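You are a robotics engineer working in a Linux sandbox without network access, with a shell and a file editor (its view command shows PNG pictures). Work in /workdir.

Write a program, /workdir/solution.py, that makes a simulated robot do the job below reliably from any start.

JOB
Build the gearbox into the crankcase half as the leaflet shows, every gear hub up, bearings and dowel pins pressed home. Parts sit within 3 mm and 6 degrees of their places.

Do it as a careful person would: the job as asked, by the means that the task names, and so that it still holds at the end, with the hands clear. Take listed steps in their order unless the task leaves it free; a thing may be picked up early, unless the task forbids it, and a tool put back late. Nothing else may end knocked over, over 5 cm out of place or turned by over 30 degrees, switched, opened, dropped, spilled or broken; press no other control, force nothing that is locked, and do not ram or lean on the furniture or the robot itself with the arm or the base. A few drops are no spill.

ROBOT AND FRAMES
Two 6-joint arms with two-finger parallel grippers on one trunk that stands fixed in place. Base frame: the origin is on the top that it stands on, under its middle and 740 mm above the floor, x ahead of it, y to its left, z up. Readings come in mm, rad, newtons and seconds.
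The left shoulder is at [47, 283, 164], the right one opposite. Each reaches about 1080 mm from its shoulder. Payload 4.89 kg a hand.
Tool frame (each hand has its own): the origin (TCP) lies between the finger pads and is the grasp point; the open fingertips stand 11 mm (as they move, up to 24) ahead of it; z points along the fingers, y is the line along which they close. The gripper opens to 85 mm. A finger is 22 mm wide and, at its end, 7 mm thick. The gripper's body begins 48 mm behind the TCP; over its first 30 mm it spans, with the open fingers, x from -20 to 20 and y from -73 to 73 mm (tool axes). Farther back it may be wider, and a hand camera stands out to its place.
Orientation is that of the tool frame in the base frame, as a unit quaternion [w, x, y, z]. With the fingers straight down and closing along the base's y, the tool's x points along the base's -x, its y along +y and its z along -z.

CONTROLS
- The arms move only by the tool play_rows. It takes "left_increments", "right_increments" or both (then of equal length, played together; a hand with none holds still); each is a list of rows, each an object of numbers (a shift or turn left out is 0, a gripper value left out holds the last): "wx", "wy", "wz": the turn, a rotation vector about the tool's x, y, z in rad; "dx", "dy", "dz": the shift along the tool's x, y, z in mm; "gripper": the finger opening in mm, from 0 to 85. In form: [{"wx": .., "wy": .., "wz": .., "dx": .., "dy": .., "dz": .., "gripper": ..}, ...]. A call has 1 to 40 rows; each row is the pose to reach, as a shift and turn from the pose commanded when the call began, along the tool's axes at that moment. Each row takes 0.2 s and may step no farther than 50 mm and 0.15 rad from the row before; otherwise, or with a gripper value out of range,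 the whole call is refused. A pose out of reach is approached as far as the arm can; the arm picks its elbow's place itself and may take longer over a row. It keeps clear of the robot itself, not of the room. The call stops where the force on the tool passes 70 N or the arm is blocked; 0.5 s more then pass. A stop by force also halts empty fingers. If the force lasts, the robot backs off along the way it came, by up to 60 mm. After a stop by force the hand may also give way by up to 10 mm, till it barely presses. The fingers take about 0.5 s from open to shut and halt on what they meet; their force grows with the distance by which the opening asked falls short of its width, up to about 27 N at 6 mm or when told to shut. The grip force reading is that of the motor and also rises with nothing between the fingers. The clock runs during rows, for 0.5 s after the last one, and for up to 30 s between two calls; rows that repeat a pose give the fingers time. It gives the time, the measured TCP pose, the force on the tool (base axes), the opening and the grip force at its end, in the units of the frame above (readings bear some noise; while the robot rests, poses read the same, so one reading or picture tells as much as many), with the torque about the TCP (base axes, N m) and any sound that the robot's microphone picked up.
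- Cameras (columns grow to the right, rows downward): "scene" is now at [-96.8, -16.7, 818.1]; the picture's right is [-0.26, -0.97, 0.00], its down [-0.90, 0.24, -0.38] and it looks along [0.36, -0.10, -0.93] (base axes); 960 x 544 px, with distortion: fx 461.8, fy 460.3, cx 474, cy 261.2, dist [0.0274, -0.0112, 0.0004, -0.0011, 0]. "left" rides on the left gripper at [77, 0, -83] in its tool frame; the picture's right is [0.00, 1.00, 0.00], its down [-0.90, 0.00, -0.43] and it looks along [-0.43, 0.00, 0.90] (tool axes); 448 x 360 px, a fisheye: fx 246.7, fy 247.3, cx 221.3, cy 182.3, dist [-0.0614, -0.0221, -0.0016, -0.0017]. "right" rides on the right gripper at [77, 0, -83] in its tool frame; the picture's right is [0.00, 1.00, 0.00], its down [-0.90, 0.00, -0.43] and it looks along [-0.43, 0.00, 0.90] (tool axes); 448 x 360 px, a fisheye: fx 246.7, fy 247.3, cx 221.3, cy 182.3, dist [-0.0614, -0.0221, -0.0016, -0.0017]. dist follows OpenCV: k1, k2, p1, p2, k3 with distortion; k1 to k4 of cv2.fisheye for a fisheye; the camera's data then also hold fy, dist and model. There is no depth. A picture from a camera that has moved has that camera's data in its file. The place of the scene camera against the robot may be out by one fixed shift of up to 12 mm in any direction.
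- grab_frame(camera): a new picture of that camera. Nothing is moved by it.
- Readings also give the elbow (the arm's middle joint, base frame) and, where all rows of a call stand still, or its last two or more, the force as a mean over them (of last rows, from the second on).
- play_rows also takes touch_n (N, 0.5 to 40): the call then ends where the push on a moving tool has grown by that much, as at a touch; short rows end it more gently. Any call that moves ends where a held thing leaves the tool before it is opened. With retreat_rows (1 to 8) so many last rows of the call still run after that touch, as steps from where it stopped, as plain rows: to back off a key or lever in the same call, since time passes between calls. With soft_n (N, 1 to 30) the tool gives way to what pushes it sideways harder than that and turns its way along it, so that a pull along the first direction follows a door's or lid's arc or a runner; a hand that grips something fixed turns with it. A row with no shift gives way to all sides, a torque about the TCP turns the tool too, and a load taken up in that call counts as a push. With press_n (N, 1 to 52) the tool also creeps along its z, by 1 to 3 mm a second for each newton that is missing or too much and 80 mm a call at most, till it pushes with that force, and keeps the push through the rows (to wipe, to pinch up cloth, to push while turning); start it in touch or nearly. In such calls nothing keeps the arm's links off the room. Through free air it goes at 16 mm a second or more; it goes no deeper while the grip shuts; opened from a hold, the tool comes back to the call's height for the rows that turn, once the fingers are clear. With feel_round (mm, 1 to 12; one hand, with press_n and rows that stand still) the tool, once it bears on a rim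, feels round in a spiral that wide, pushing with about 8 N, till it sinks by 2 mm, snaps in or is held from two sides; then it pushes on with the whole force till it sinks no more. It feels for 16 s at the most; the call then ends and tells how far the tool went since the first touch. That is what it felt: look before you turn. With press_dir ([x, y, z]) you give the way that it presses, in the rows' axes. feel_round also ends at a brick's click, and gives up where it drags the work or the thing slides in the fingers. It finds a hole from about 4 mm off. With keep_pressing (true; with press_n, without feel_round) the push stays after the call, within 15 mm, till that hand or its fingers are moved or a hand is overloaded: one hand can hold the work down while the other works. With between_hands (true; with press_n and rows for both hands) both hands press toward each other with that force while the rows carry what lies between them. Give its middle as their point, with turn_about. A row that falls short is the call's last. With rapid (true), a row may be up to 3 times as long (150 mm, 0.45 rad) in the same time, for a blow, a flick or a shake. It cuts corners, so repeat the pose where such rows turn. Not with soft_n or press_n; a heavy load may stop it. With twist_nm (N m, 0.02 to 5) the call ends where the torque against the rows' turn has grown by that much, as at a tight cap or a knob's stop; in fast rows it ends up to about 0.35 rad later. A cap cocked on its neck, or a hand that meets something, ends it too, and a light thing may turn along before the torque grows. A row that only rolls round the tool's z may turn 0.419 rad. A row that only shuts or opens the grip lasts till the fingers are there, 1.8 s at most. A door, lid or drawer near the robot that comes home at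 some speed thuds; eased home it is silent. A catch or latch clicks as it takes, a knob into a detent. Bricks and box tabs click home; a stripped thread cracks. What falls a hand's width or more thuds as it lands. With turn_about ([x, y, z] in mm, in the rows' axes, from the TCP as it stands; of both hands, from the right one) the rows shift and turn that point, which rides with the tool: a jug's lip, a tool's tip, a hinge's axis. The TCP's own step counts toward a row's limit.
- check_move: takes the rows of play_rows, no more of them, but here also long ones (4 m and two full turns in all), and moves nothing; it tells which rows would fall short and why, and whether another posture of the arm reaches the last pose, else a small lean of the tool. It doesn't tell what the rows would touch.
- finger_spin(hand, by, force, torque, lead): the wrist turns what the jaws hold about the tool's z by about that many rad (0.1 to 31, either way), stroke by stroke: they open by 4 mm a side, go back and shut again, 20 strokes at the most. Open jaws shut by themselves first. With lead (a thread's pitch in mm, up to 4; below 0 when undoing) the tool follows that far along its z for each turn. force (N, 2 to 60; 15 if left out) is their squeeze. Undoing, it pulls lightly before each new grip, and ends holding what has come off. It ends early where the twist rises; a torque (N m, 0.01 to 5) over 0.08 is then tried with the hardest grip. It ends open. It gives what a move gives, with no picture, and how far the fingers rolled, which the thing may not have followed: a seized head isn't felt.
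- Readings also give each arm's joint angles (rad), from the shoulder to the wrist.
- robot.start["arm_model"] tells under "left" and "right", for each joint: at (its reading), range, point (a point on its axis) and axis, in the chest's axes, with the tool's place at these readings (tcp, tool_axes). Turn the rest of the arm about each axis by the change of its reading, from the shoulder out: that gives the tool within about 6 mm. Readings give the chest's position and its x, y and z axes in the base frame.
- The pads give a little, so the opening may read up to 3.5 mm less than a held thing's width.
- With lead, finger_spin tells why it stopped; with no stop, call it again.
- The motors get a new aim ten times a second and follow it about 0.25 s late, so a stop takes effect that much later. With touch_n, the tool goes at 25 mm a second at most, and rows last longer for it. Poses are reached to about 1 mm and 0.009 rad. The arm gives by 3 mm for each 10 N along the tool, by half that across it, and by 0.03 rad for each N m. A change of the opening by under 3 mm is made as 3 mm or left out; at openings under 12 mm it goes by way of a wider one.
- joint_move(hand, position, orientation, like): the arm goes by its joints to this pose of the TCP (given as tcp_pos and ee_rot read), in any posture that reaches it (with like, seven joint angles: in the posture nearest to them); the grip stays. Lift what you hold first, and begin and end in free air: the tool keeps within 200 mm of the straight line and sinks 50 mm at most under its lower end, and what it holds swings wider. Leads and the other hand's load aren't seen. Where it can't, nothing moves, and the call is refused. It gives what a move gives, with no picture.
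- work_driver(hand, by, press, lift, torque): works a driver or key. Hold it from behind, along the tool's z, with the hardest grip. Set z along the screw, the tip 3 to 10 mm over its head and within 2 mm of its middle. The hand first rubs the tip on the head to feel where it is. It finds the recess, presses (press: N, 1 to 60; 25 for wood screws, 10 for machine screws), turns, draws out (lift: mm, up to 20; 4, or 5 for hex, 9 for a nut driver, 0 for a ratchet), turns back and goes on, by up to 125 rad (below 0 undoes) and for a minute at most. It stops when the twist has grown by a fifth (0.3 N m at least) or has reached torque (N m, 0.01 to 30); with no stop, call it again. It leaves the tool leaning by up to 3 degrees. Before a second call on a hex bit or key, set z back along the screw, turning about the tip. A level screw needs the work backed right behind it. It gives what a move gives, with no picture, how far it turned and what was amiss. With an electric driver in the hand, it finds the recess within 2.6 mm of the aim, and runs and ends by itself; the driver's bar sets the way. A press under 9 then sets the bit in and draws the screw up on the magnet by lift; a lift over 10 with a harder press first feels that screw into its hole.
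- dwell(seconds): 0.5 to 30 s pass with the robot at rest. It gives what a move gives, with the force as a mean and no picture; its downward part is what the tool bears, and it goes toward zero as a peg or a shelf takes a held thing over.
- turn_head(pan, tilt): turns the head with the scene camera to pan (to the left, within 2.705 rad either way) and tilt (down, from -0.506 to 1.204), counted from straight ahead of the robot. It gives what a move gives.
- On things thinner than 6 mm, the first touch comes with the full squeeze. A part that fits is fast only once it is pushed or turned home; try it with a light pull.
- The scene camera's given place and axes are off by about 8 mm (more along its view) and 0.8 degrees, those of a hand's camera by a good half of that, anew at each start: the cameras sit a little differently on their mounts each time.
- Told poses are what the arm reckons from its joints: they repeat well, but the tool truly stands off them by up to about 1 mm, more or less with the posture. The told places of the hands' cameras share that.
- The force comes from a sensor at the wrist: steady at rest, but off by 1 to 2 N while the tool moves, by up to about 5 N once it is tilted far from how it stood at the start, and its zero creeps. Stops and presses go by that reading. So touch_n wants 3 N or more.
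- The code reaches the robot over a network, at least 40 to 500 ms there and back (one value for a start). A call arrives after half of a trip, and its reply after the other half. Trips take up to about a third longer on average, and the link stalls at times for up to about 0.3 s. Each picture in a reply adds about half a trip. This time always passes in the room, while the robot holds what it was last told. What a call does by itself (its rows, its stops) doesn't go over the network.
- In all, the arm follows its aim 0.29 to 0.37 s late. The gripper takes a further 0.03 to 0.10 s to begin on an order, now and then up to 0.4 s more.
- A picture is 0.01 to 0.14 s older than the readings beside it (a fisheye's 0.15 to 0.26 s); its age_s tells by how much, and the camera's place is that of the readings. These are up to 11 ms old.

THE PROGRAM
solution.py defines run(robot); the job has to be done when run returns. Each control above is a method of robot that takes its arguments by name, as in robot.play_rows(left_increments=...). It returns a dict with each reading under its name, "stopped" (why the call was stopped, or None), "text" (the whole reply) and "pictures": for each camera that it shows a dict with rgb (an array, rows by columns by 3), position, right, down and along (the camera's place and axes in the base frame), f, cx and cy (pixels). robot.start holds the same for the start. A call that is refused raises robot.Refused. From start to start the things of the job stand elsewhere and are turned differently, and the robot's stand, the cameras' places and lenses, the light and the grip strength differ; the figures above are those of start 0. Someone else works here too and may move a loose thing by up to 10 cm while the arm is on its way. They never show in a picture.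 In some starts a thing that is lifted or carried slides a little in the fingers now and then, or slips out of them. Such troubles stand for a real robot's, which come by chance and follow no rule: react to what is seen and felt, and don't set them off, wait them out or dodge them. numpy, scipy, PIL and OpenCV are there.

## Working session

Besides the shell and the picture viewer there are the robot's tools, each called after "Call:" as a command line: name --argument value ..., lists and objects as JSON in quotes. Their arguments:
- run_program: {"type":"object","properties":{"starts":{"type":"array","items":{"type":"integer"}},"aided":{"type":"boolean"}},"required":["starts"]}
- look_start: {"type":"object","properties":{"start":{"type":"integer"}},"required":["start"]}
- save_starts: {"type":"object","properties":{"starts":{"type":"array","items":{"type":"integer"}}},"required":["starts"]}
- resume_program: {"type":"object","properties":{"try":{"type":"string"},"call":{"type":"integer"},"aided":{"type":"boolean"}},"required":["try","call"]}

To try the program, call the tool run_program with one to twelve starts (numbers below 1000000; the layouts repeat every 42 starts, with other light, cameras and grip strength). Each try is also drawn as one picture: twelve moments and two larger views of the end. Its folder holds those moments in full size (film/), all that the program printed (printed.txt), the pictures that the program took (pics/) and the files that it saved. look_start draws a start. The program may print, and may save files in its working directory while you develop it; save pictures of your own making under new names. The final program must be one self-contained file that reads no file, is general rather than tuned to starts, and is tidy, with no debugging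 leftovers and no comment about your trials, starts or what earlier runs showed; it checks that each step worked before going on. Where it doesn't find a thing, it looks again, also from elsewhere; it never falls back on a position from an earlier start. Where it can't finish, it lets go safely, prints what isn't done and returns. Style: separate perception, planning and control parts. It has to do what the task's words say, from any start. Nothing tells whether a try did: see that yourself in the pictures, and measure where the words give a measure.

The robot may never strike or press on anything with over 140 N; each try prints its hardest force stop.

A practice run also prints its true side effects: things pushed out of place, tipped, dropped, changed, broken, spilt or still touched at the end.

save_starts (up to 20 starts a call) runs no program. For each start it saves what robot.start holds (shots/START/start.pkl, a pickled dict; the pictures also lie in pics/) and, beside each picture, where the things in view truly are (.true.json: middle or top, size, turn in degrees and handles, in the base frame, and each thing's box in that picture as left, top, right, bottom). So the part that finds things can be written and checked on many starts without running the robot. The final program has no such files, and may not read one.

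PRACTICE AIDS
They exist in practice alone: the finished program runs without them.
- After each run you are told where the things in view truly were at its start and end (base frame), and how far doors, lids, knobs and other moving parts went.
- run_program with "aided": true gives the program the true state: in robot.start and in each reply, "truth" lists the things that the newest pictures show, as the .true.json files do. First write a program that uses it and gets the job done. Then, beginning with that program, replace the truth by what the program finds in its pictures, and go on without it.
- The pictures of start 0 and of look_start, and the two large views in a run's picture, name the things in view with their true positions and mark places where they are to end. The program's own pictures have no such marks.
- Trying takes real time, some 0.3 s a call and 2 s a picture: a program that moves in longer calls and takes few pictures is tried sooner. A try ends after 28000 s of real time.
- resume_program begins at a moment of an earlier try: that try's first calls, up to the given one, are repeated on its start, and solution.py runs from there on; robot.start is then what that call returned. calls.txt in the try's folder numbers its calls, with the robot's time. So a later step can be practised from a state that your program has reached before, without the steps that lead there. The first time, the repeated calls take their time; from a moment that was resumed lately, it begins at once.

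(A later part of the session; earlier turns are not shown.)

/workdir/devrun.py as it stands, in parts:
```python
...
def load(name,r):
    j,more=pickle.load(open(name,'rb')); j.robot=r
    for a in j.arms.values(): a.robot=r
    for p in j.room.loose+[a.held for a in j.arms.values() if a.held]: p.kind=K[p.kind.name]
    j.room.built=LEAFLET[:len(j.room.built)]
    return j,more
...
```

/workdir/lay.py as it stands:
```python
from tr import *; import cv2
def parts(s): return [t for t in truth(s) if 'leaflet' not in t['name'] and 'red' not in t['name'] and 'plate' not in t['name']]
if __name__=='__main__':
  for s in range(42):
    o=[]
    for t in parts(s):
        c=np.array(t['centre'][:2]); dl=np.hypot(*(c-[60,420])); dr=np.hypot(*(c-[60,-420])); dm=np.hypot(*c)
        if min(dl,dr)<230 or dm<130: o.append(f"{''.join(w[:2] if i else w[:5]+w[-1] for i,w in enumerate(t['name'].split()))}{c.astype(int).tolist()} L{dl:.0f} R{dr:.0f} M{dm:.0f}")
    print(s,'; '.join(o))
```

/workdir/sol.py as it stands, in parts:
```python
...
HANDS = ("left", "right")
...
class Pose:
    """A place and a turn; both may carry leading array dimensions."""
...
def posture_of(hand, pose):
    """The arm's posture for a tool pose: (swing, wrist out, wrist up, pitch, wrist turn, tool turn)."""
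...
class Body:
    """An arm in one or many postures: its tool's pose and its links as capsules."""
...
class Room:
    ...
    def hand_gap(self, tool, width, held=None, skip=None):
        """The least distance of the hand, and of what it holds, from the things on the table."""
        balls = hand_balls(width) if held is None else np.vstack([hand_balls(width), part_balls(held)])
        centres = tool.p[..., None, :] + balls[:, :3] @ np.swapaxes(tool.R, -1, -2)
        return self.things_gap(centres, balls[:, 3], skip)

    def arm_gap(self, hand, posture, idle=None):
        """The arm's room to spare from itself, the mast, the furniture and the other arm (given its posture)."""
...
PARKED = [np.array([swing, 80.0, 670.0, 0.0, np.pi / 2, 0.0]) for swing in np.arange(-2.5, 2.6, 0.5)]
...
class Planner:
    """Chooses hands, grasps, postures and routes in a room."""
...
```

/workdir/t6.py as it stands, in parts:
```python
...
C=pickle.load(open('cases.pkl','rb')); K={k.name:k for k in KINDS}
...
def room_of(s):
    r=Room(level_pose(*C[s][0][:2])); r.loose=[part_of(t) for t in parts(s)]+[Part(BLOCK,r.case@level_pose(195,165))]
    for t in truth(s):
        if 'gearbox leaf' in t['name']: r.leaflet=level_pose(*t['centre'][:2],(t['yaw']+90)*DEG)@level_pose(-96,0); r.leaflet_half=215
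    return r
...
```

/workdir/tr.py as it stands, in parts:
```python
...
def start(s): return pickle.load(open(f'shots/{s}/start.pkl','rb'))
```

```bash
cd /workdir && cut -c1-220 runs/017_start23/log.txt
```

```text
dowel pin left fits True 2.4 571.3
   [1] l n14 [526.0, 473.2, 101.8] F [-3.3, -0.5, -1.6] w 28.3 t 576.1  
   [3] l n4 [525.9, 473.2, 58.0] F [-2.8, 0.0, -0.9] w 28.3 t 578.0  
   [5] l n1 [526.1, 472.4, 58.0] F [-3.1, -0.2, -0.8] w 28.3 t 579.3  
   [6] l n1 [525.9, 473.0, 59.1] F [-2.9, -0.2, -1.0] w 28.3 t 580.3  
   [7] l n6 [526.0, 473.4, 30.6] F [-2.3, -0.4, -1.5] w 19.3 t 582.3  
   [8] l n3 [525.9, 473.2, 27.0] F [-2.8, -0.3, -1.2] w 19.3 t 583.7  
   [9] l n2 [525.8, 473.2, 27.0] F [-2.8, -0.3, -0.9] w 0.0 t 585.1  
   grasp dz 0.7 [ 0.1 -0.1  0.1]
   [10] l n2 [525.8, 473.2, 27.0] F [-2.6, -0.1, -1.2] w 28.0 t 586.5  
  TROUBLE the grip on the dowel pin is not right
   [11] l n7 [525.7, 473.1, 170.2] F [-2.3, -0.3, -1.3] w 28.0 t 588.7  
   now [([246.2, 274.6, 5.0], 87.0, 90, [-2.0, 12.0]), ([-80.9, 315.6, 5.0], -129.0, 90, [0.0, 10.0])]
   now [([246.2, 274.6, 5.0], 87.0, 90, [-2.0, 12.0]), ([-80.9, 315.6, 5.0], -129.0, 90, [0.0, 10.0])]
dowel pin left fits True 2.0 588.7
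   [14] l n21 [531.1, 482.3, 103.9] F [-1.9, -0.3, -0.6] w 28.0 t 595.8  
   [15] l n2 [531.1, 482.6, 101.7] F [-2.0, -0.8, -0.5] w 28.0 t 597.0  
   [17] l n4 [531.5, 482.9, 57.8] F [-1.9, -0.3, -0.5] w 28.0 t 598.9  
   [19] l n1 [530.1, 483.2, 59.0] F [-2.1, -0.6, -0.9] w 28.0 t 600.1  
   [20] l n1 [531.6, 482.9, 58.1] F [-2.3, -0.2, -1.0] w 28.0 t 601.1  
   [21] l n6 [531.2, 483.0, 29.9] F [-1.9, -0.5, -1.0] w 18.8 t 603.1  
   [22] l n3 [531.2, 483.1, 26.4] F [-2.3, -0.4, -0.8] w 18.8 t 604.5  
   [23] l n2 [531.1, 483.1, 26.4] F [-2.5, -0.4, -0.7] w 9.5 t 605.9  
   grasp dz 0.1 [-0.2 -0.2  0.3]
   [24] l n6 [530.9, 482.8, 101.0] F [-2.1, -0.2, -1.3] w 9.5 t 607.9  
   [25] l n32 [436.1, 389.8, 154.2] F [0.4, -0.4, 0.5] w 9.5 t 615.4  
   [26] l n25 [315.6, 310.2, 93.4] F [2.3, -1.3, 0.4] w 9.5 t 621.2  
   [27] l n1 [315.9, 310.1, 86.8] F [2.3, -1.2, 0.6] w 9.5 t 622.2  
   inhand [-0.5 -0.3 -0.9] tilt 179 yaw 
   [29] l n1 [315.3, 311.2, 87.6] F [1.8, -1.4, 0.2] w 9.5 t 623.5  
   [30] l n1 [314.4, 310.7, 87.8] F [1.5, -1.3, -0.2] w 9.5 t 624.5  
   [31] l n7 [314.5, 310.0, 76.7] F [2.6, -1.7, 1.1] w 9.5 t 627.0 stopped in row 7 (left hand): the force on the tool changed by as much as was asked; the commanded p 
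   on 45.9 [ 1.1 -0.4  1.3] 627.0
   [32] l n6 [315.0, 309.8, 75.5] F [2.2, -1.1, 0.3] w 9.5 t 628.4 stopped in row 3 (left hand): the force on the tool changed by as much as was asked; the commanded p 
   down 44.7 38.0 [0.7 0.2 0.5] 
   [33] l n3 [314.9, 310.3, 72.9] F [4.8, -1.9, 1.4] w 9.5 t 629.7  
   lean 42.0 [ 3.3 -0.6  1.6] 
   [34] l n1 [314.9, 310.3, 72.8] F [2.6, -1.3, 0.3] w 9.5 t 630.7  
   [35] l n2 [314.3, 309.8, 72.8] F [2.2, -1.5, 0.2] w 18.5 t 632.1  
   [36] l n4 [314.1, 310.7, 110.2] F [2.2, -1.4, 0.0] w 18.5 t 633.7  
   before press []
   [38] l n12 [304.8, 291.4, 123.2] F [-0.4, 0.1, 0.1] w 0.0 t 637.5  
   [39] l n5 [305.4, 291.5, 93.6] F [-0.4, -0.6, -0.1] w 0.0 t 639.3  
   [40] l n8 [305.6, 291.5, 85.2] F [-0.4, -0.1, 0.9] w 0.0 t 641.3 stopped in row 7 (left hand): the force on the tool changed by as much as was asked; the commanded p 
   [41] l n9 [306.3, 291.4, 83.7] F [-6.3, -1.3, 31.8] w 0.0 t 644.0  snap
      press 59.5 [-5.9 -0.7 31.9] snap
   [42] l n3 [306.5, 291.2, 83.6] F [-8.8, -1.4, 40.7] w 0.0 t 645.4  
      press 59.4 [-8.4 -0.8 40.8] 
   [43] l n4 [305.1, 291.9, 114.9] F [-0.4, -0.2, -0.4] w 0.0 t 647.0  
   => [([-0.2, 82.9, 50.0], 109.0, 180, [40.0, 60.0]), ([-80.9, 315.6, 5.0], -129.0, 90, [0.0, 10.0])]
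dumped job_14.pkl after call 44
dowel pin right fits True 2.0 647.0
   [45] l n20 [238.5, 286.7, 592.0] F [-0.5, 0.2, -0.5] w 0.0 t 654.6  
   [46] r n22 [241.4, 510.8, 101.3] F [0.4, -0.9, -0.2] w 28.3 t 659.8  
   [48] r n4 [241.7, 511.0, 58.9] F [0.4, -1.0, -0.1] w 28.3 t 661.6  
   [50] r n1 [242.2, 510.1, 58.4] F [0.5, -0.7, -0.3] w 28.3 t 662.9  
   [51] r n1 [241.6, 511.0, 58.3] F [0.3, -0.5, -0.3] w 28.3 t 663.9  
   [52] r n6 [241.4, 510.7, 30.3] F [0.4, -1.1, 0.3] w 19.3 t 665.9  
   [53] r n3 [241.1, 510.8, 26.2] F [0.1, -1.0, 0.1] w 19.3 t 667.3  
   [54] r n2 [241.1, 510.8, 26.1] F [0.7, -1.1, 0.2] w 0.0 t 668.7  
   grasp dz -0.2 [ 0.4 -0.6  0.5]
   [55] r n2 [241.1, 510.8, 26.1] F [0.7, -1.0, 0.3] w 28.0 t 670.1  
  TROUBLE the grip on the dowel pin is not right
   [56] r n7 [241.4, 510.5, 170.7] F [0.8, -0.6, -0.3] w 28.0 t 672.3  
   now [([-0.2, 82.9, 50.0], 109.0, 180, [40.0, 60.0]), ([-70.1, 368.6, 5.0], -15.0, 90, [-2.0, 12.0])]
   now [([-0.2, 82.9, 50.0], 109.0, 180, [40.0, 60.0]), ([-70.1, 368.6, 5.0], -15.0, 90, [-2.0, 12.0])]
dowel pin left fits True 2.0 672.3
   [59] r n21 [44.2, -196.3, 592.1] F [0.4, -0.2, -0.1] w 28.0 t 679.9  
   [60] l n15 [241.8, 597.8, 101.3] F [2.2, -1.4, 0.3] w 28.0 t 683.7  
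   [62] l n4 [241.9, 597.6, 58.5] F [1.7, -1.3, 0.4] w 28.0 t 685.6  
   [64] l n1 [242.0, 597.5, 57.7] F [1.8, -1.2, 0.4] w 28.0 t 686.8  
   [65] l n1 [240.9, 597.2, 58.8] F [1.9, -1.7, 0.2] w 28.0 t 687.9  
   [66] l n6 [241.0, 597.3, 31.1] F [1.5, -1.3, 0.3] w 18.8 t 689.8  
   [67] l n3 [240.9, 597.4, 26.9] F [1.7, -1.2, 0.4] w 18.8 t 691.2  
   [68] l n2 [240.9, 597.4, 26.8] F [1.5, -1.2, 0.4] w 0.0 t 692.6  
   grasp dz 0.5 [-0.4  0.5  0.2]
   [69] l n2 [240.9, 597.4, 26.8] F [1.6, -1.6, 0.5] w 28.0 t 694.0  
  TROUBLE the grip on the dowel pin is not right
   [70] l n7 [240.8, 597.5, 170.4] F [1.6, -1.1, 0.2] w 28.0 t 696.2  
   now [([-0.2, 82.9, 50.0], 109.0, 180, [40.0, 60.0]), ([-72.1, 361.6, 5.0], -17.0, 90, [-1.0, 11.0])]
   now [([-0.2, 82.9, 50.0], 109.0, 180, [40.0, 60.0]), ([-72.1, 361.6, 5.0], -17.0, 90, [-1.0, 11.0])]
dowel pin left fits True 2.0 696.2
   [73] l n4 [240.6, 590.3, 101.4] F [1.7, -1.2, 0.3] w 28.0 t 699.9  
   [75] l n4 [240.5, 590.3, 58.1] F [1.9, -1.1, 0.3] w 28.0 t 701.7  
   [77] l n1 [240.5, 590.4, 58.2] F [1.9, -1.4, 0.3] w 28.0 t 703.0  
   [78] l n6 [240.6, 590.5, 30.9] F [2.2, -1.5, 0.7] w 18.8 t 705.0  
   [79] l n3 [240.5, 590.7, 26.9] F [2.0, -1.3, 0.8] w 18.8 t 706.4  
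   [80] l n2 [240.5, 590.7, 26.9] F [1.7, -1.6, 0.7] w 0.0 t 707.8  
   grasp dz 0.6 [-0.2 -0.2  0.4]
   [81] l n2 [240.5, 590.7, 26.9] F [1.9, -1.6, 0.8] w 28.0 t 709.1  
  TROUBLE the grip on the dowel pin is not right
   [82] l n7 [240.1, 590.0, 170.3] F [1.6, -1.2, 0.0] w 28.0 t 711.3  
   now [([-0.2, 82.9, 50.0], 109.0, 180, [40.0, 60.0]), ([-76.0, 349.6, 5.0], 143.0, 90, [-1.0, 12.0])]
   now [([-0.2, 82.9, 50.0], 109.0, 180, [40.0, 60.0]), ([-76.0, 349.6, 5.0], 143.0, 90, [-1.0, 12.0])]
dowel pin left fits True 2.0 711.3
   [85] l n5 [243.5, 575.0, 101.0] F [2.3, -1.1, -0.1] w 28.0 t 715.4  
   [87] l n4 [242.8, 575.0, 58.3] F [2.0, -1.1, 0.1] w 28.0 t 717.2  
   [89] l n6 [242.9, 575.3, 29.7] F [2.3, -1.3, 0.2] w 18.8 t 719.5  
   [90] l n3 [242.9, 575.2, 26.8] F [2.6, -1.4, 0.3] w 18.8 t 720.8  
   [91] l n2 [242.9, 575.2, 26.8] F [2.5, -1.1, 0.2] w 0.0 t 722.2  
   grasp dz 0.5 [0.5 0.  0.1]
   [92] l n2 [242.9, 575.2, 26.7] F [2.7, -1.4, 0.1] w 28.0 t 723.6  
  TROUBLE the grip on the dowel pin is not right
   [93] l n7 [242.9, 575.1, 170.2] F [2.2, -1.0, 0.4] w 28.0 t 725.8  
   now [([-0.2, 82.9, 50.0], 109.0, 180, [40.0, 60.0]), ([-189.8, 274.3, 5.0], 29.0, 90, [-2.0, 12.0])]
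   now [([-0.2, 82.9, 50.0], 109.0, 180, [40.0, 60.0]), ([-189.8, 274.3, 5.0], 29.0, 90, [-2.0, 12.0])]
dumped job_15.pkl after call 95
```

```bash
cd /workdir && for r in runs/016_start*; do echo $r; grep -A7 "shift fork" $r/log.txt | grep -v dumped | cut -c1-150 | grep -v "gear"; done; grep -n -B3 -A3 "70 N\|passed" runs/016_*/log.txt | cut -c1-220 | head -30
```

```text
runs/016_start16
wide shift fork left fits True 0.0 238.8
   grasp dz 0.1 [ 0.2 -0.6 -0.3]
   inhand [-1.3 -0.2 -0.2] tilt 0 yaw 0
      lean 92.8 [0.7 0.3] [ 2.8 -1.6  6.9]
   on 87.6 [3.9 0.7 1.7] 285.0
   hub? 63.9 [2.6 1.  3.6]
   down 53.3 53.0 [3.1 0.3 3.5] 
   => [([24.7, -12.1, 61.0], -151.0, 3, [52.0, 71.0])]
--
narrow shift fork left fits True 0.0 370.9
   grasp dz 0.2 [-0.3 -0.1  0.6]
   inhand [-0.2  0.1 -0. ] tilt 0 yaw -2
   on 87.9 [ 2.5 -0.4  1.5] 408.0
   hub? 81.5 [ 2.3 -2.3  4.9]
   down 77.6 70.0 [ 3.9 -0.5 -0.5] 
   => [([26.7, 12.9, 84.0], 146.0, 3, [75.0, 94.0])]
runs/016_start2
runs/016_start23
wide shift fork left fits True 0.0 211.1
   grasp dz -0.0 [0.2 0.  0.2]
   inhand [-0.9 -0.1  0.3] tilt 0 yaw 1
   on 86.7 [1.6 0.1 0.4] 243.5
   hub? 62.1 [0.3 0.2 0.5]
   down 52.6 53.0 [-0.2  0.2  3. ] 
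   => [([25.1, -12.1, 61.0], -150.0, 3, [52.0, 71.0])]
--
narrow shift fork left fits True 0.0 327.2
   grasp dz 0.5 [0.  0.3 0.2]
   inhand [-0.1 -0.4 -0. ] tilt 0 yaw 0
   on 87.2 [4.1 0.4 1.7] 362.6
   hub? 79.4 [3.4 1.  1.8]
   down 70.1 70.0 [3.1 1.4 2.2] 
   => [([26.0, 11.0, 78.0], 151.0, 3, [68.0, 87.0])]
runs/016_start31
wide shift fork left fits True 0.0 226.1
   grasp dz 0.3 [0.4 0.7 1. ]
   inhand [ 0.6 -0.  -0.1] tilt 0 yaw 0
   on 86.8 [ 0.9 -1.5  0.8] 258.1
   hub? 61.4 [ 1.4 -0.6  0.1]
   down 53.1 53.0 [ 0.  -1.1  0.7] 
   => [([25.4, -12.5, 61.0], -150.0, 2, [52.0, 71.0])]
--
narrow shift fork left fits True 0.0 359.8
   grasp dz -0.1 [ 0.2 -0.2 -1. ]
   inhand [0.  0.1 0.1] tilt 0 yaw -1
   on 87.6 [ 0.4 -0.6  0.1] 396.3
   hub? 79.3 [0.8 0.6 0.3]
   down 70.0 70.0 [-0.9 -0.7  2.5] 
   => [([25.3, 11.5, 78.0], 150.0, 3, [68.0, 87.0])]
runs/016_start36
wide shift fork left fits True 0.0 189.5
   grasp dz -0.2 [ 0.2 -0.2  0.7]
   inhand [-0.9  0.6  0. ] tilt 0 yaw 0
   on 87.5 [-0.2  0.4  0.5] 221.3
   hub? 61.6 [0.  0.8 0. ]
   down 60.4 53.0 [-0.4  0.4  1.2] 
   => [([25.4, -11.3, 61.0], -150.0, 2, [52.0, 71.0])]
--
narrow shift fork left fits True 0.0 322.6
   grasp dz 0.1 [-0.2 -0.3  0.1]
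   inhand [-0.4 -0.2  0.1] tilt 0 yaw 0
   on 86.7 [ 0.4 -0.4  0.2] 360.1
   hub? 79.9 [ 0.2 -2.7  1.4]
   down 75.6 70.0 [ 0.5 -0.8  0.3] 
   => [([26.4, 12.7, 84.0], 150.0, 3, [74.0, 94.0])]
runs/016_start9
wide shift fork left fits True 0.0 197.2
   grasp dz -0.3 [-0.7 -0.1  0.2]
   inhand [ 0.2 -0.1 -0.1] tilt 0 yaw 0
   on 87.3 [-0.3  0.4  0.1] 234.3
   hub? 62.2 [-0.4  0.1  0.3]
   down 53.1 53.0 [-0.4  0.4  3.1] 
   => [([23.8, -12.5, 61.0], -150.0, 3, [52.0, 71.0])]
--
narrow shift fork left fits True 0.0 316.6
   grasp dz -0.0 [ 0.4 -0.1  0.9]
   inhand [ 0.4 -1.5 -0.2] tilt 1 yaw -5
      lean 92.7 [ 1.3 -0.1] [ 2.3 -0.5  4.4]
   on 87.9 [ 2.7 -1.6  1.9] 353.0
   hub? 80.4 [ 2.2 -1.2  2.1]
   down 78.0 70.0 [1.1 0.4 0.9] 
   => [([25.8, 12.5, 84.0], 146.0, 3, [75.0, 94.0])]
runs/016_start36/log.txt-78-   now [([-126.2, 138.1, 9.0], -74.0, 0, [0.0, 17.0])]
runs/016_start36/log.txt-79-dumped job_9.pkl after call 222
runs/016_start36/log.txt-80-smallest silver gear right fits True 0.0 419.9
runs/016_start36/log.txt:81:   [230] r n2 [372.1, -165.1, 33.9] F [0.3, -0.9, -1.5] w 30.0 t 431.1 stopped in row 1 (right hand): the force on the tool passed its limit at 70 N (the readings are from 
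runs/016_start36/log.txt-82-   grasp dz 0.2 [ 0.2  0.1 -0.8]
runs/016_start36/log.txt-83-   inhand [-0.3 -0.3 -0. ] tilt 0 yaw 
runs/016_start36/log.txt-84-      lean 84.0 [0.6 0.2] [-0.1  3.9  1.5]
```

```bash
cd /workdir && ls start0/pics pics | head -20; cat start0/pics/000_scene.true.json 2>/dev/null | head -c 1500; python - <<'E'
import json,glob
for f in glob.glob('shots/0/pics/*.true.json')[:1]:
    d=json.load(open(f)); print(f, type(d)); 
    for t in (d if isinstance(d,list) else d.get('things',[d])): 
        if 'drum' in str(t) or 'place' in str(t): print(t)
E
```

```text
pics:

start0/pics:
000_left.json
000_left.png
000_right.json
000_right.png
000_scene.json
000_scene.png
shots/0/pics/000_scene.true.json <class 'dict'>
{'name': 'shift drum', 'centre': [125.0, 252.0, 35.0], 'size': [32.0, 32.0, 70.0], 'yaw': 169.0, 'tilt': 0, 'foot_top_z': [0.0, 70.0], 'box': [280, 340, 309, 364]}
```

```bash
cd /workdir && cat > t12.py <<'E'
from t6 import *
import pickle
np.set_printoptions(suppress=True,linewidth=200,precision=2)
for s in range(42):
    st=pickle.load(open(f'shots/{s}/start.pkl','rb')); r=room_of(s); P=Planner(r); o=[]
    for h in HANDS:
        w,x,y,z=st[h+'_ee_rot']; p=posture_of(h,Pose(np.array(st[h+'_tcp_pos']),Rotation.from_quat([x,y,z,w]).as_matrix()))
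        path=np.linspace(p,PARKED[5],30); g=r.arm_gap(h,path); t=r.hand_gap(Body(h,path).tool,85)
        o.append(f"{np.round(st[h+'_tcp_pos'])} sw{p[0]:.2f} g{g[0]:.0f}/{g.min():.0f} t{t[0]:.0f}/{t.min():.0f} "+''.join('o' if r.arm_gap(h,q[None])[0]>0 else '-' for q in PARKED))
    print(s,C[s][0][:2].round(),*o,st['head pan, tilt'])
E
python t12.py
```

```text
0 [160. -54.] [505. 244. 300.] sw0.09 g25/25 t28/28 ooooooooo-- [ 544. -262.  300.] sw0.05 g-14/-14 t15/15 ooooooooooo [-0.258, 1.187]
1 [310. 403.] [351. 891. 373.] sw-1.26 g63/63 t349/258 ooooooooooo [385.  49. 350.] sw0.73 g84/84 t263/263 o---ooooooo [0.654, 1.045]
2 [252. 154.] [176. 785. 326.] sw-1.62 g75/75 t315/315 ooooooooo-- [388. -15. 377.] sw0.63 g84/84 t252/252 -oooooooooo [0.283, 1.103]
3 [307. 211.] [442. 491. 333.] sw-0.54 g84/84 t229/229 ooooooooo-- [561.  21. 307.] sw0.52 g84/84 t103/103 o-ooooooooo [0.702, 1.161]
4 [299. 206.] [282. 761. 348.] sw-1.33 g84/82 t337/337 ooooooooo-- [384.  56. 375.] sw0.74 g84/84 t297/297 o-ooooooooo [0.382, 1.093]
5 [273. 183.] [290. 765. 294.] sw-1.31 g84/84 t283/283 ooooooooo-- [474.  29. 293.] sw0.61 g84/84 t130/130 -oooooooooo [0.232, 1.138]
6 [212.  -5.] [496. 261. 304.] sw0.06 g84/84 t68/68 ooooooo---o [ 454. -136.  393.] sw0.34 g84/84 t152/152 ooooooooooo [0.065, 1.115]
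7 [306. 212.] [316. 758. 320.] sw-1.24 g84/82 t309/309 ooooooooo-- [388.  -4. 361.] sw0.65 g84/84 t267/267 o-ooooooooo [0.312, 1.14]
8 [308. 211.] [149. 792. 292.] sw-1.69 g84/81 t281/281 ooooooooo-- [383.  66. 300.] sw0.75 g84/84 t250/250 o-ooooooooo [0.246, 1.11]
9 [252. 152.] [312. 754. 330.] sw-1.25 g84/83 t319/304 oooooooo--- [390.  -0. 358.] sw0.65 g84/84 t237/237 -oooooooooo [0.836, 1.108]
10 [ 217. -190.] [474.  -1. 385.] sw0.56 g18/18 t120/120 ---oooo---- [ 315. -773.  394.] sw-1.26 g82/59 t382/244 ooooooooooo [-0.415, 1.119]
11 [216.   3.] [488. 367. 309.] sw-0.19 g84/84 t138/138 ooooooo---o [560. -39. 317.] sw0.44 g27/27 t32/32 ooooooooooo [0.063, 1.129]
12 [244. 174.] [404. 438. 331.] sw-0.45 g84/84 t212/212 ooooooooo-- [388.   6. 359.] sw0.66 g84/84 t236/236 -oooooooooo [0.108, 1.121]
13 [325. 194.] [145. 790. 343.] sw-1.71 g83/79 t332/332 ooooooooo-- [465.  90. 331.] sw0.69 g84/84 t203/203 ooooooooooo [0.209, 1.072]
14 [224.   6.] [488. 278. 313.] sw0.02 g84/84 t101/101 ooooooo---o [ 463. -106.  373.] sw0.40 g84/84 t107/107 ooooooooooo [-0.01, 1.133]
15 [252. 158.] [417. 478. 300.] sw-0.54 g84/84 t191/191 ooooooooo-- [388. -17. 363.] sw0.63 g84/84 t238/238 -oooooooooo [0.389, 1.143]
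16 [246. 152.] [145. 790. 370.] sw-1.71 g67/67 t358/345 ooooooooo-- [385.  54. 338.] sw0.73 g84/84 t218/218 -oooooooooo [0.093, 1.105]
17 [196.   5.] [491. 272. 376.] sw0.03 g76/76 t132/132 ooooooo---o [ 536. -163.  359.] sw0.24 g30/30 t73/73 ooooooooooo [0.283, 1.082]
18 [309. 226.] [302. 774. 350.] sw-1.29 g84/83 t339/339 oooooooooo- [474.  19. 293.] sw0.59 g84/84 t179/179 o-ooooooooo [0.202, 1.107]
19 [201.  16.] [513. 229. 350.] sw0.13 g58/58 t88/88 ooooooo---o [ 520. -212.  341.] sw0.16 g51/51 t72/72 ooooooooooo [-0.218, 1.084]
20 [208.  12.] [501. 253. 350.] sw0.07 g78/78 t69/69 ooooooo---o [ 514. -225.  368.] sw0.13 g65/65 t98/98 ooooooooooo [0.147, 1.147]
21 [212. 122.] [386. 475. 342.] sw-0.58 g83/82 t217/217 oooooooo--o [385.  54. 371.] sw0.73 g84/73 t203/203 ooooooooooo [-0.002, 1.159]
22 [254. 113.] [333. 732. 332.] sw-1.18 g84/82 t321/316 oooooooo--- [388.  14. 365.] sw0.67 g84/84 t242/242 ooooooooooo [0.37, 1.126]
23 [307. 210.] [410. 534. 293.] sw-0.69 g84/84 t233/233 ooooooooo-- [388.  13. 370.] sw0.67 g84/84 t284/284 o-ooooooooo [0.408, 1.089]
24 [303. 199.] [172. 812. 378.] sw-1.63 g84/37 t367/367 ooooooooo-- [466.  87. 331.] sw0.69 g84/84 t197/197 ooooooooooo [0.45, 1.084]
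25 [ 207. -186.] [471. -57. 389.] sw0.64 g18/18 t113/113 ---oooo---- [ 178. -791.  338.] sw-1.61 g83/62 t326/257 ooooooooooo [-0.386, 1.1]
26 [221. -91.] [462. 108. 382.] sw0.39 g39/39 t145/145 --ooooo---- [ 468. -311.  349.] sw-0.06 g84/84 t121/121 ooooooooooo [-0.262, 1.127]
27 [204. -83.] [541. 300. 323.] sw-0.03 g33/33 t134/134 --ooooo---- [ 523. -204.  352.] sw0.17 g51/51 t72/72 ooooooooooo [-0.075, 1.089]
28 [210.  12.] [514. 226. 381.] sw0.13 g66/66 t96/96 ooooooo---o [ 518. -214.  327.] sw0.15 g61/61 t61/61 ooooooooooo [-0.23, 1.178]
29 [205. -97.] [548. 119. 329.] sw0.32 g28/28 t44/44 --ooooo---- [ 474. -300.  306.] sw-0.03 g84/84 t95/95 ooooooooooo [-0.26, 1.145]
30 [210.   3.] [468. 310. 300.] sw-0.06 g84/84 t135/135 ooooooo---o [ 457. -129.  387.] sw0.36 g84/84 t156/156 ooooooooooo [-0.131, 1.169]
31 [263.  96.] [487. 280. 368.] sw0.01 g80/80 t158/158 oooooooo--- [465. -94. 359.] sw0.42 g84/84 t162/162 ooooooooooo [0.033, 1.136]
32 [211.  -3.] [464. 314. 385.] sw-0.07 g84/84 t143/143 ooooooo---o [474. -29. 360.] sw0.52 g84/84 t98/98 ooooooooooo [0.199, 1.098]
33 [219.  27.] [516. 220. 320.] sw0.14 g73/73 t58/58 ooooooo---o [ 532. -177.  288.] sw0.22 g57/57 t34/34 ooooooooooo [-0.194, 1.176]
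34 [ 196. -199.] [561.  -3. 324.] sw0.50 g6/6 t39/39 ---oooo---- [ 307. -779.  392.] sw-1.28 g76/42 t381/261 ooooooooooo [-0.4, 1.134]
35 [305. 219.] [330. 776. 384.] sw-1.23 g83/83 t373/343 oooooooooo- [561.  -7. 334.] sw0.48 g84/84 t126/126 o-ooooooooo [0.379, 1.103]
36 [200.  26.] [575. 245. 294.] sw0.08 g-5/-5 t9/9 ooooooo---o [ 525. -198.  290.] sw0.18 g45/45 t35/35 ooooooooooo [0.016, 1.075]
37 [220. -97.] [546. 130. 288.] sw0.30 g44/44 t39/39 --ooooo---- [ 545. -334.  344.] sw-0.10 g44/44 t59/59 ooooooooooo [-0.099, 1.203]
38 [209. -83.] [560.  39. 359.] sw0.44 g20/20 t74/74 --ooooo---- [ 526. -406.  386.] sw-0.26 g53/53 t103/103 ooooooooooo [-0.274, 1.18]
39 [193.  -9.] [547. 122. 307.] sw0.31 g17/17 t30/30 ooooooo---o [ 516. -371.  306.] sw-0.19 g47/47 t110/110 ooooooooooo [-0.202, 1.143]
40 [206.  11.] [501. 252. 312.] sw0.08 g75/75 t67/67 ooooooo---o [ 509. -237.  342.] sw0.11 g68/68 t74/74 ooooooooooo [-0.133, 1.161]
41 [213. -53.] [526. 199. 336.] sw0.18 g58/58 t62/62 ooooooo---- [ 494. -267.  352.] sw0.04 g84/84 t97/97 ooooooooooo [0.077, 1.189]
```

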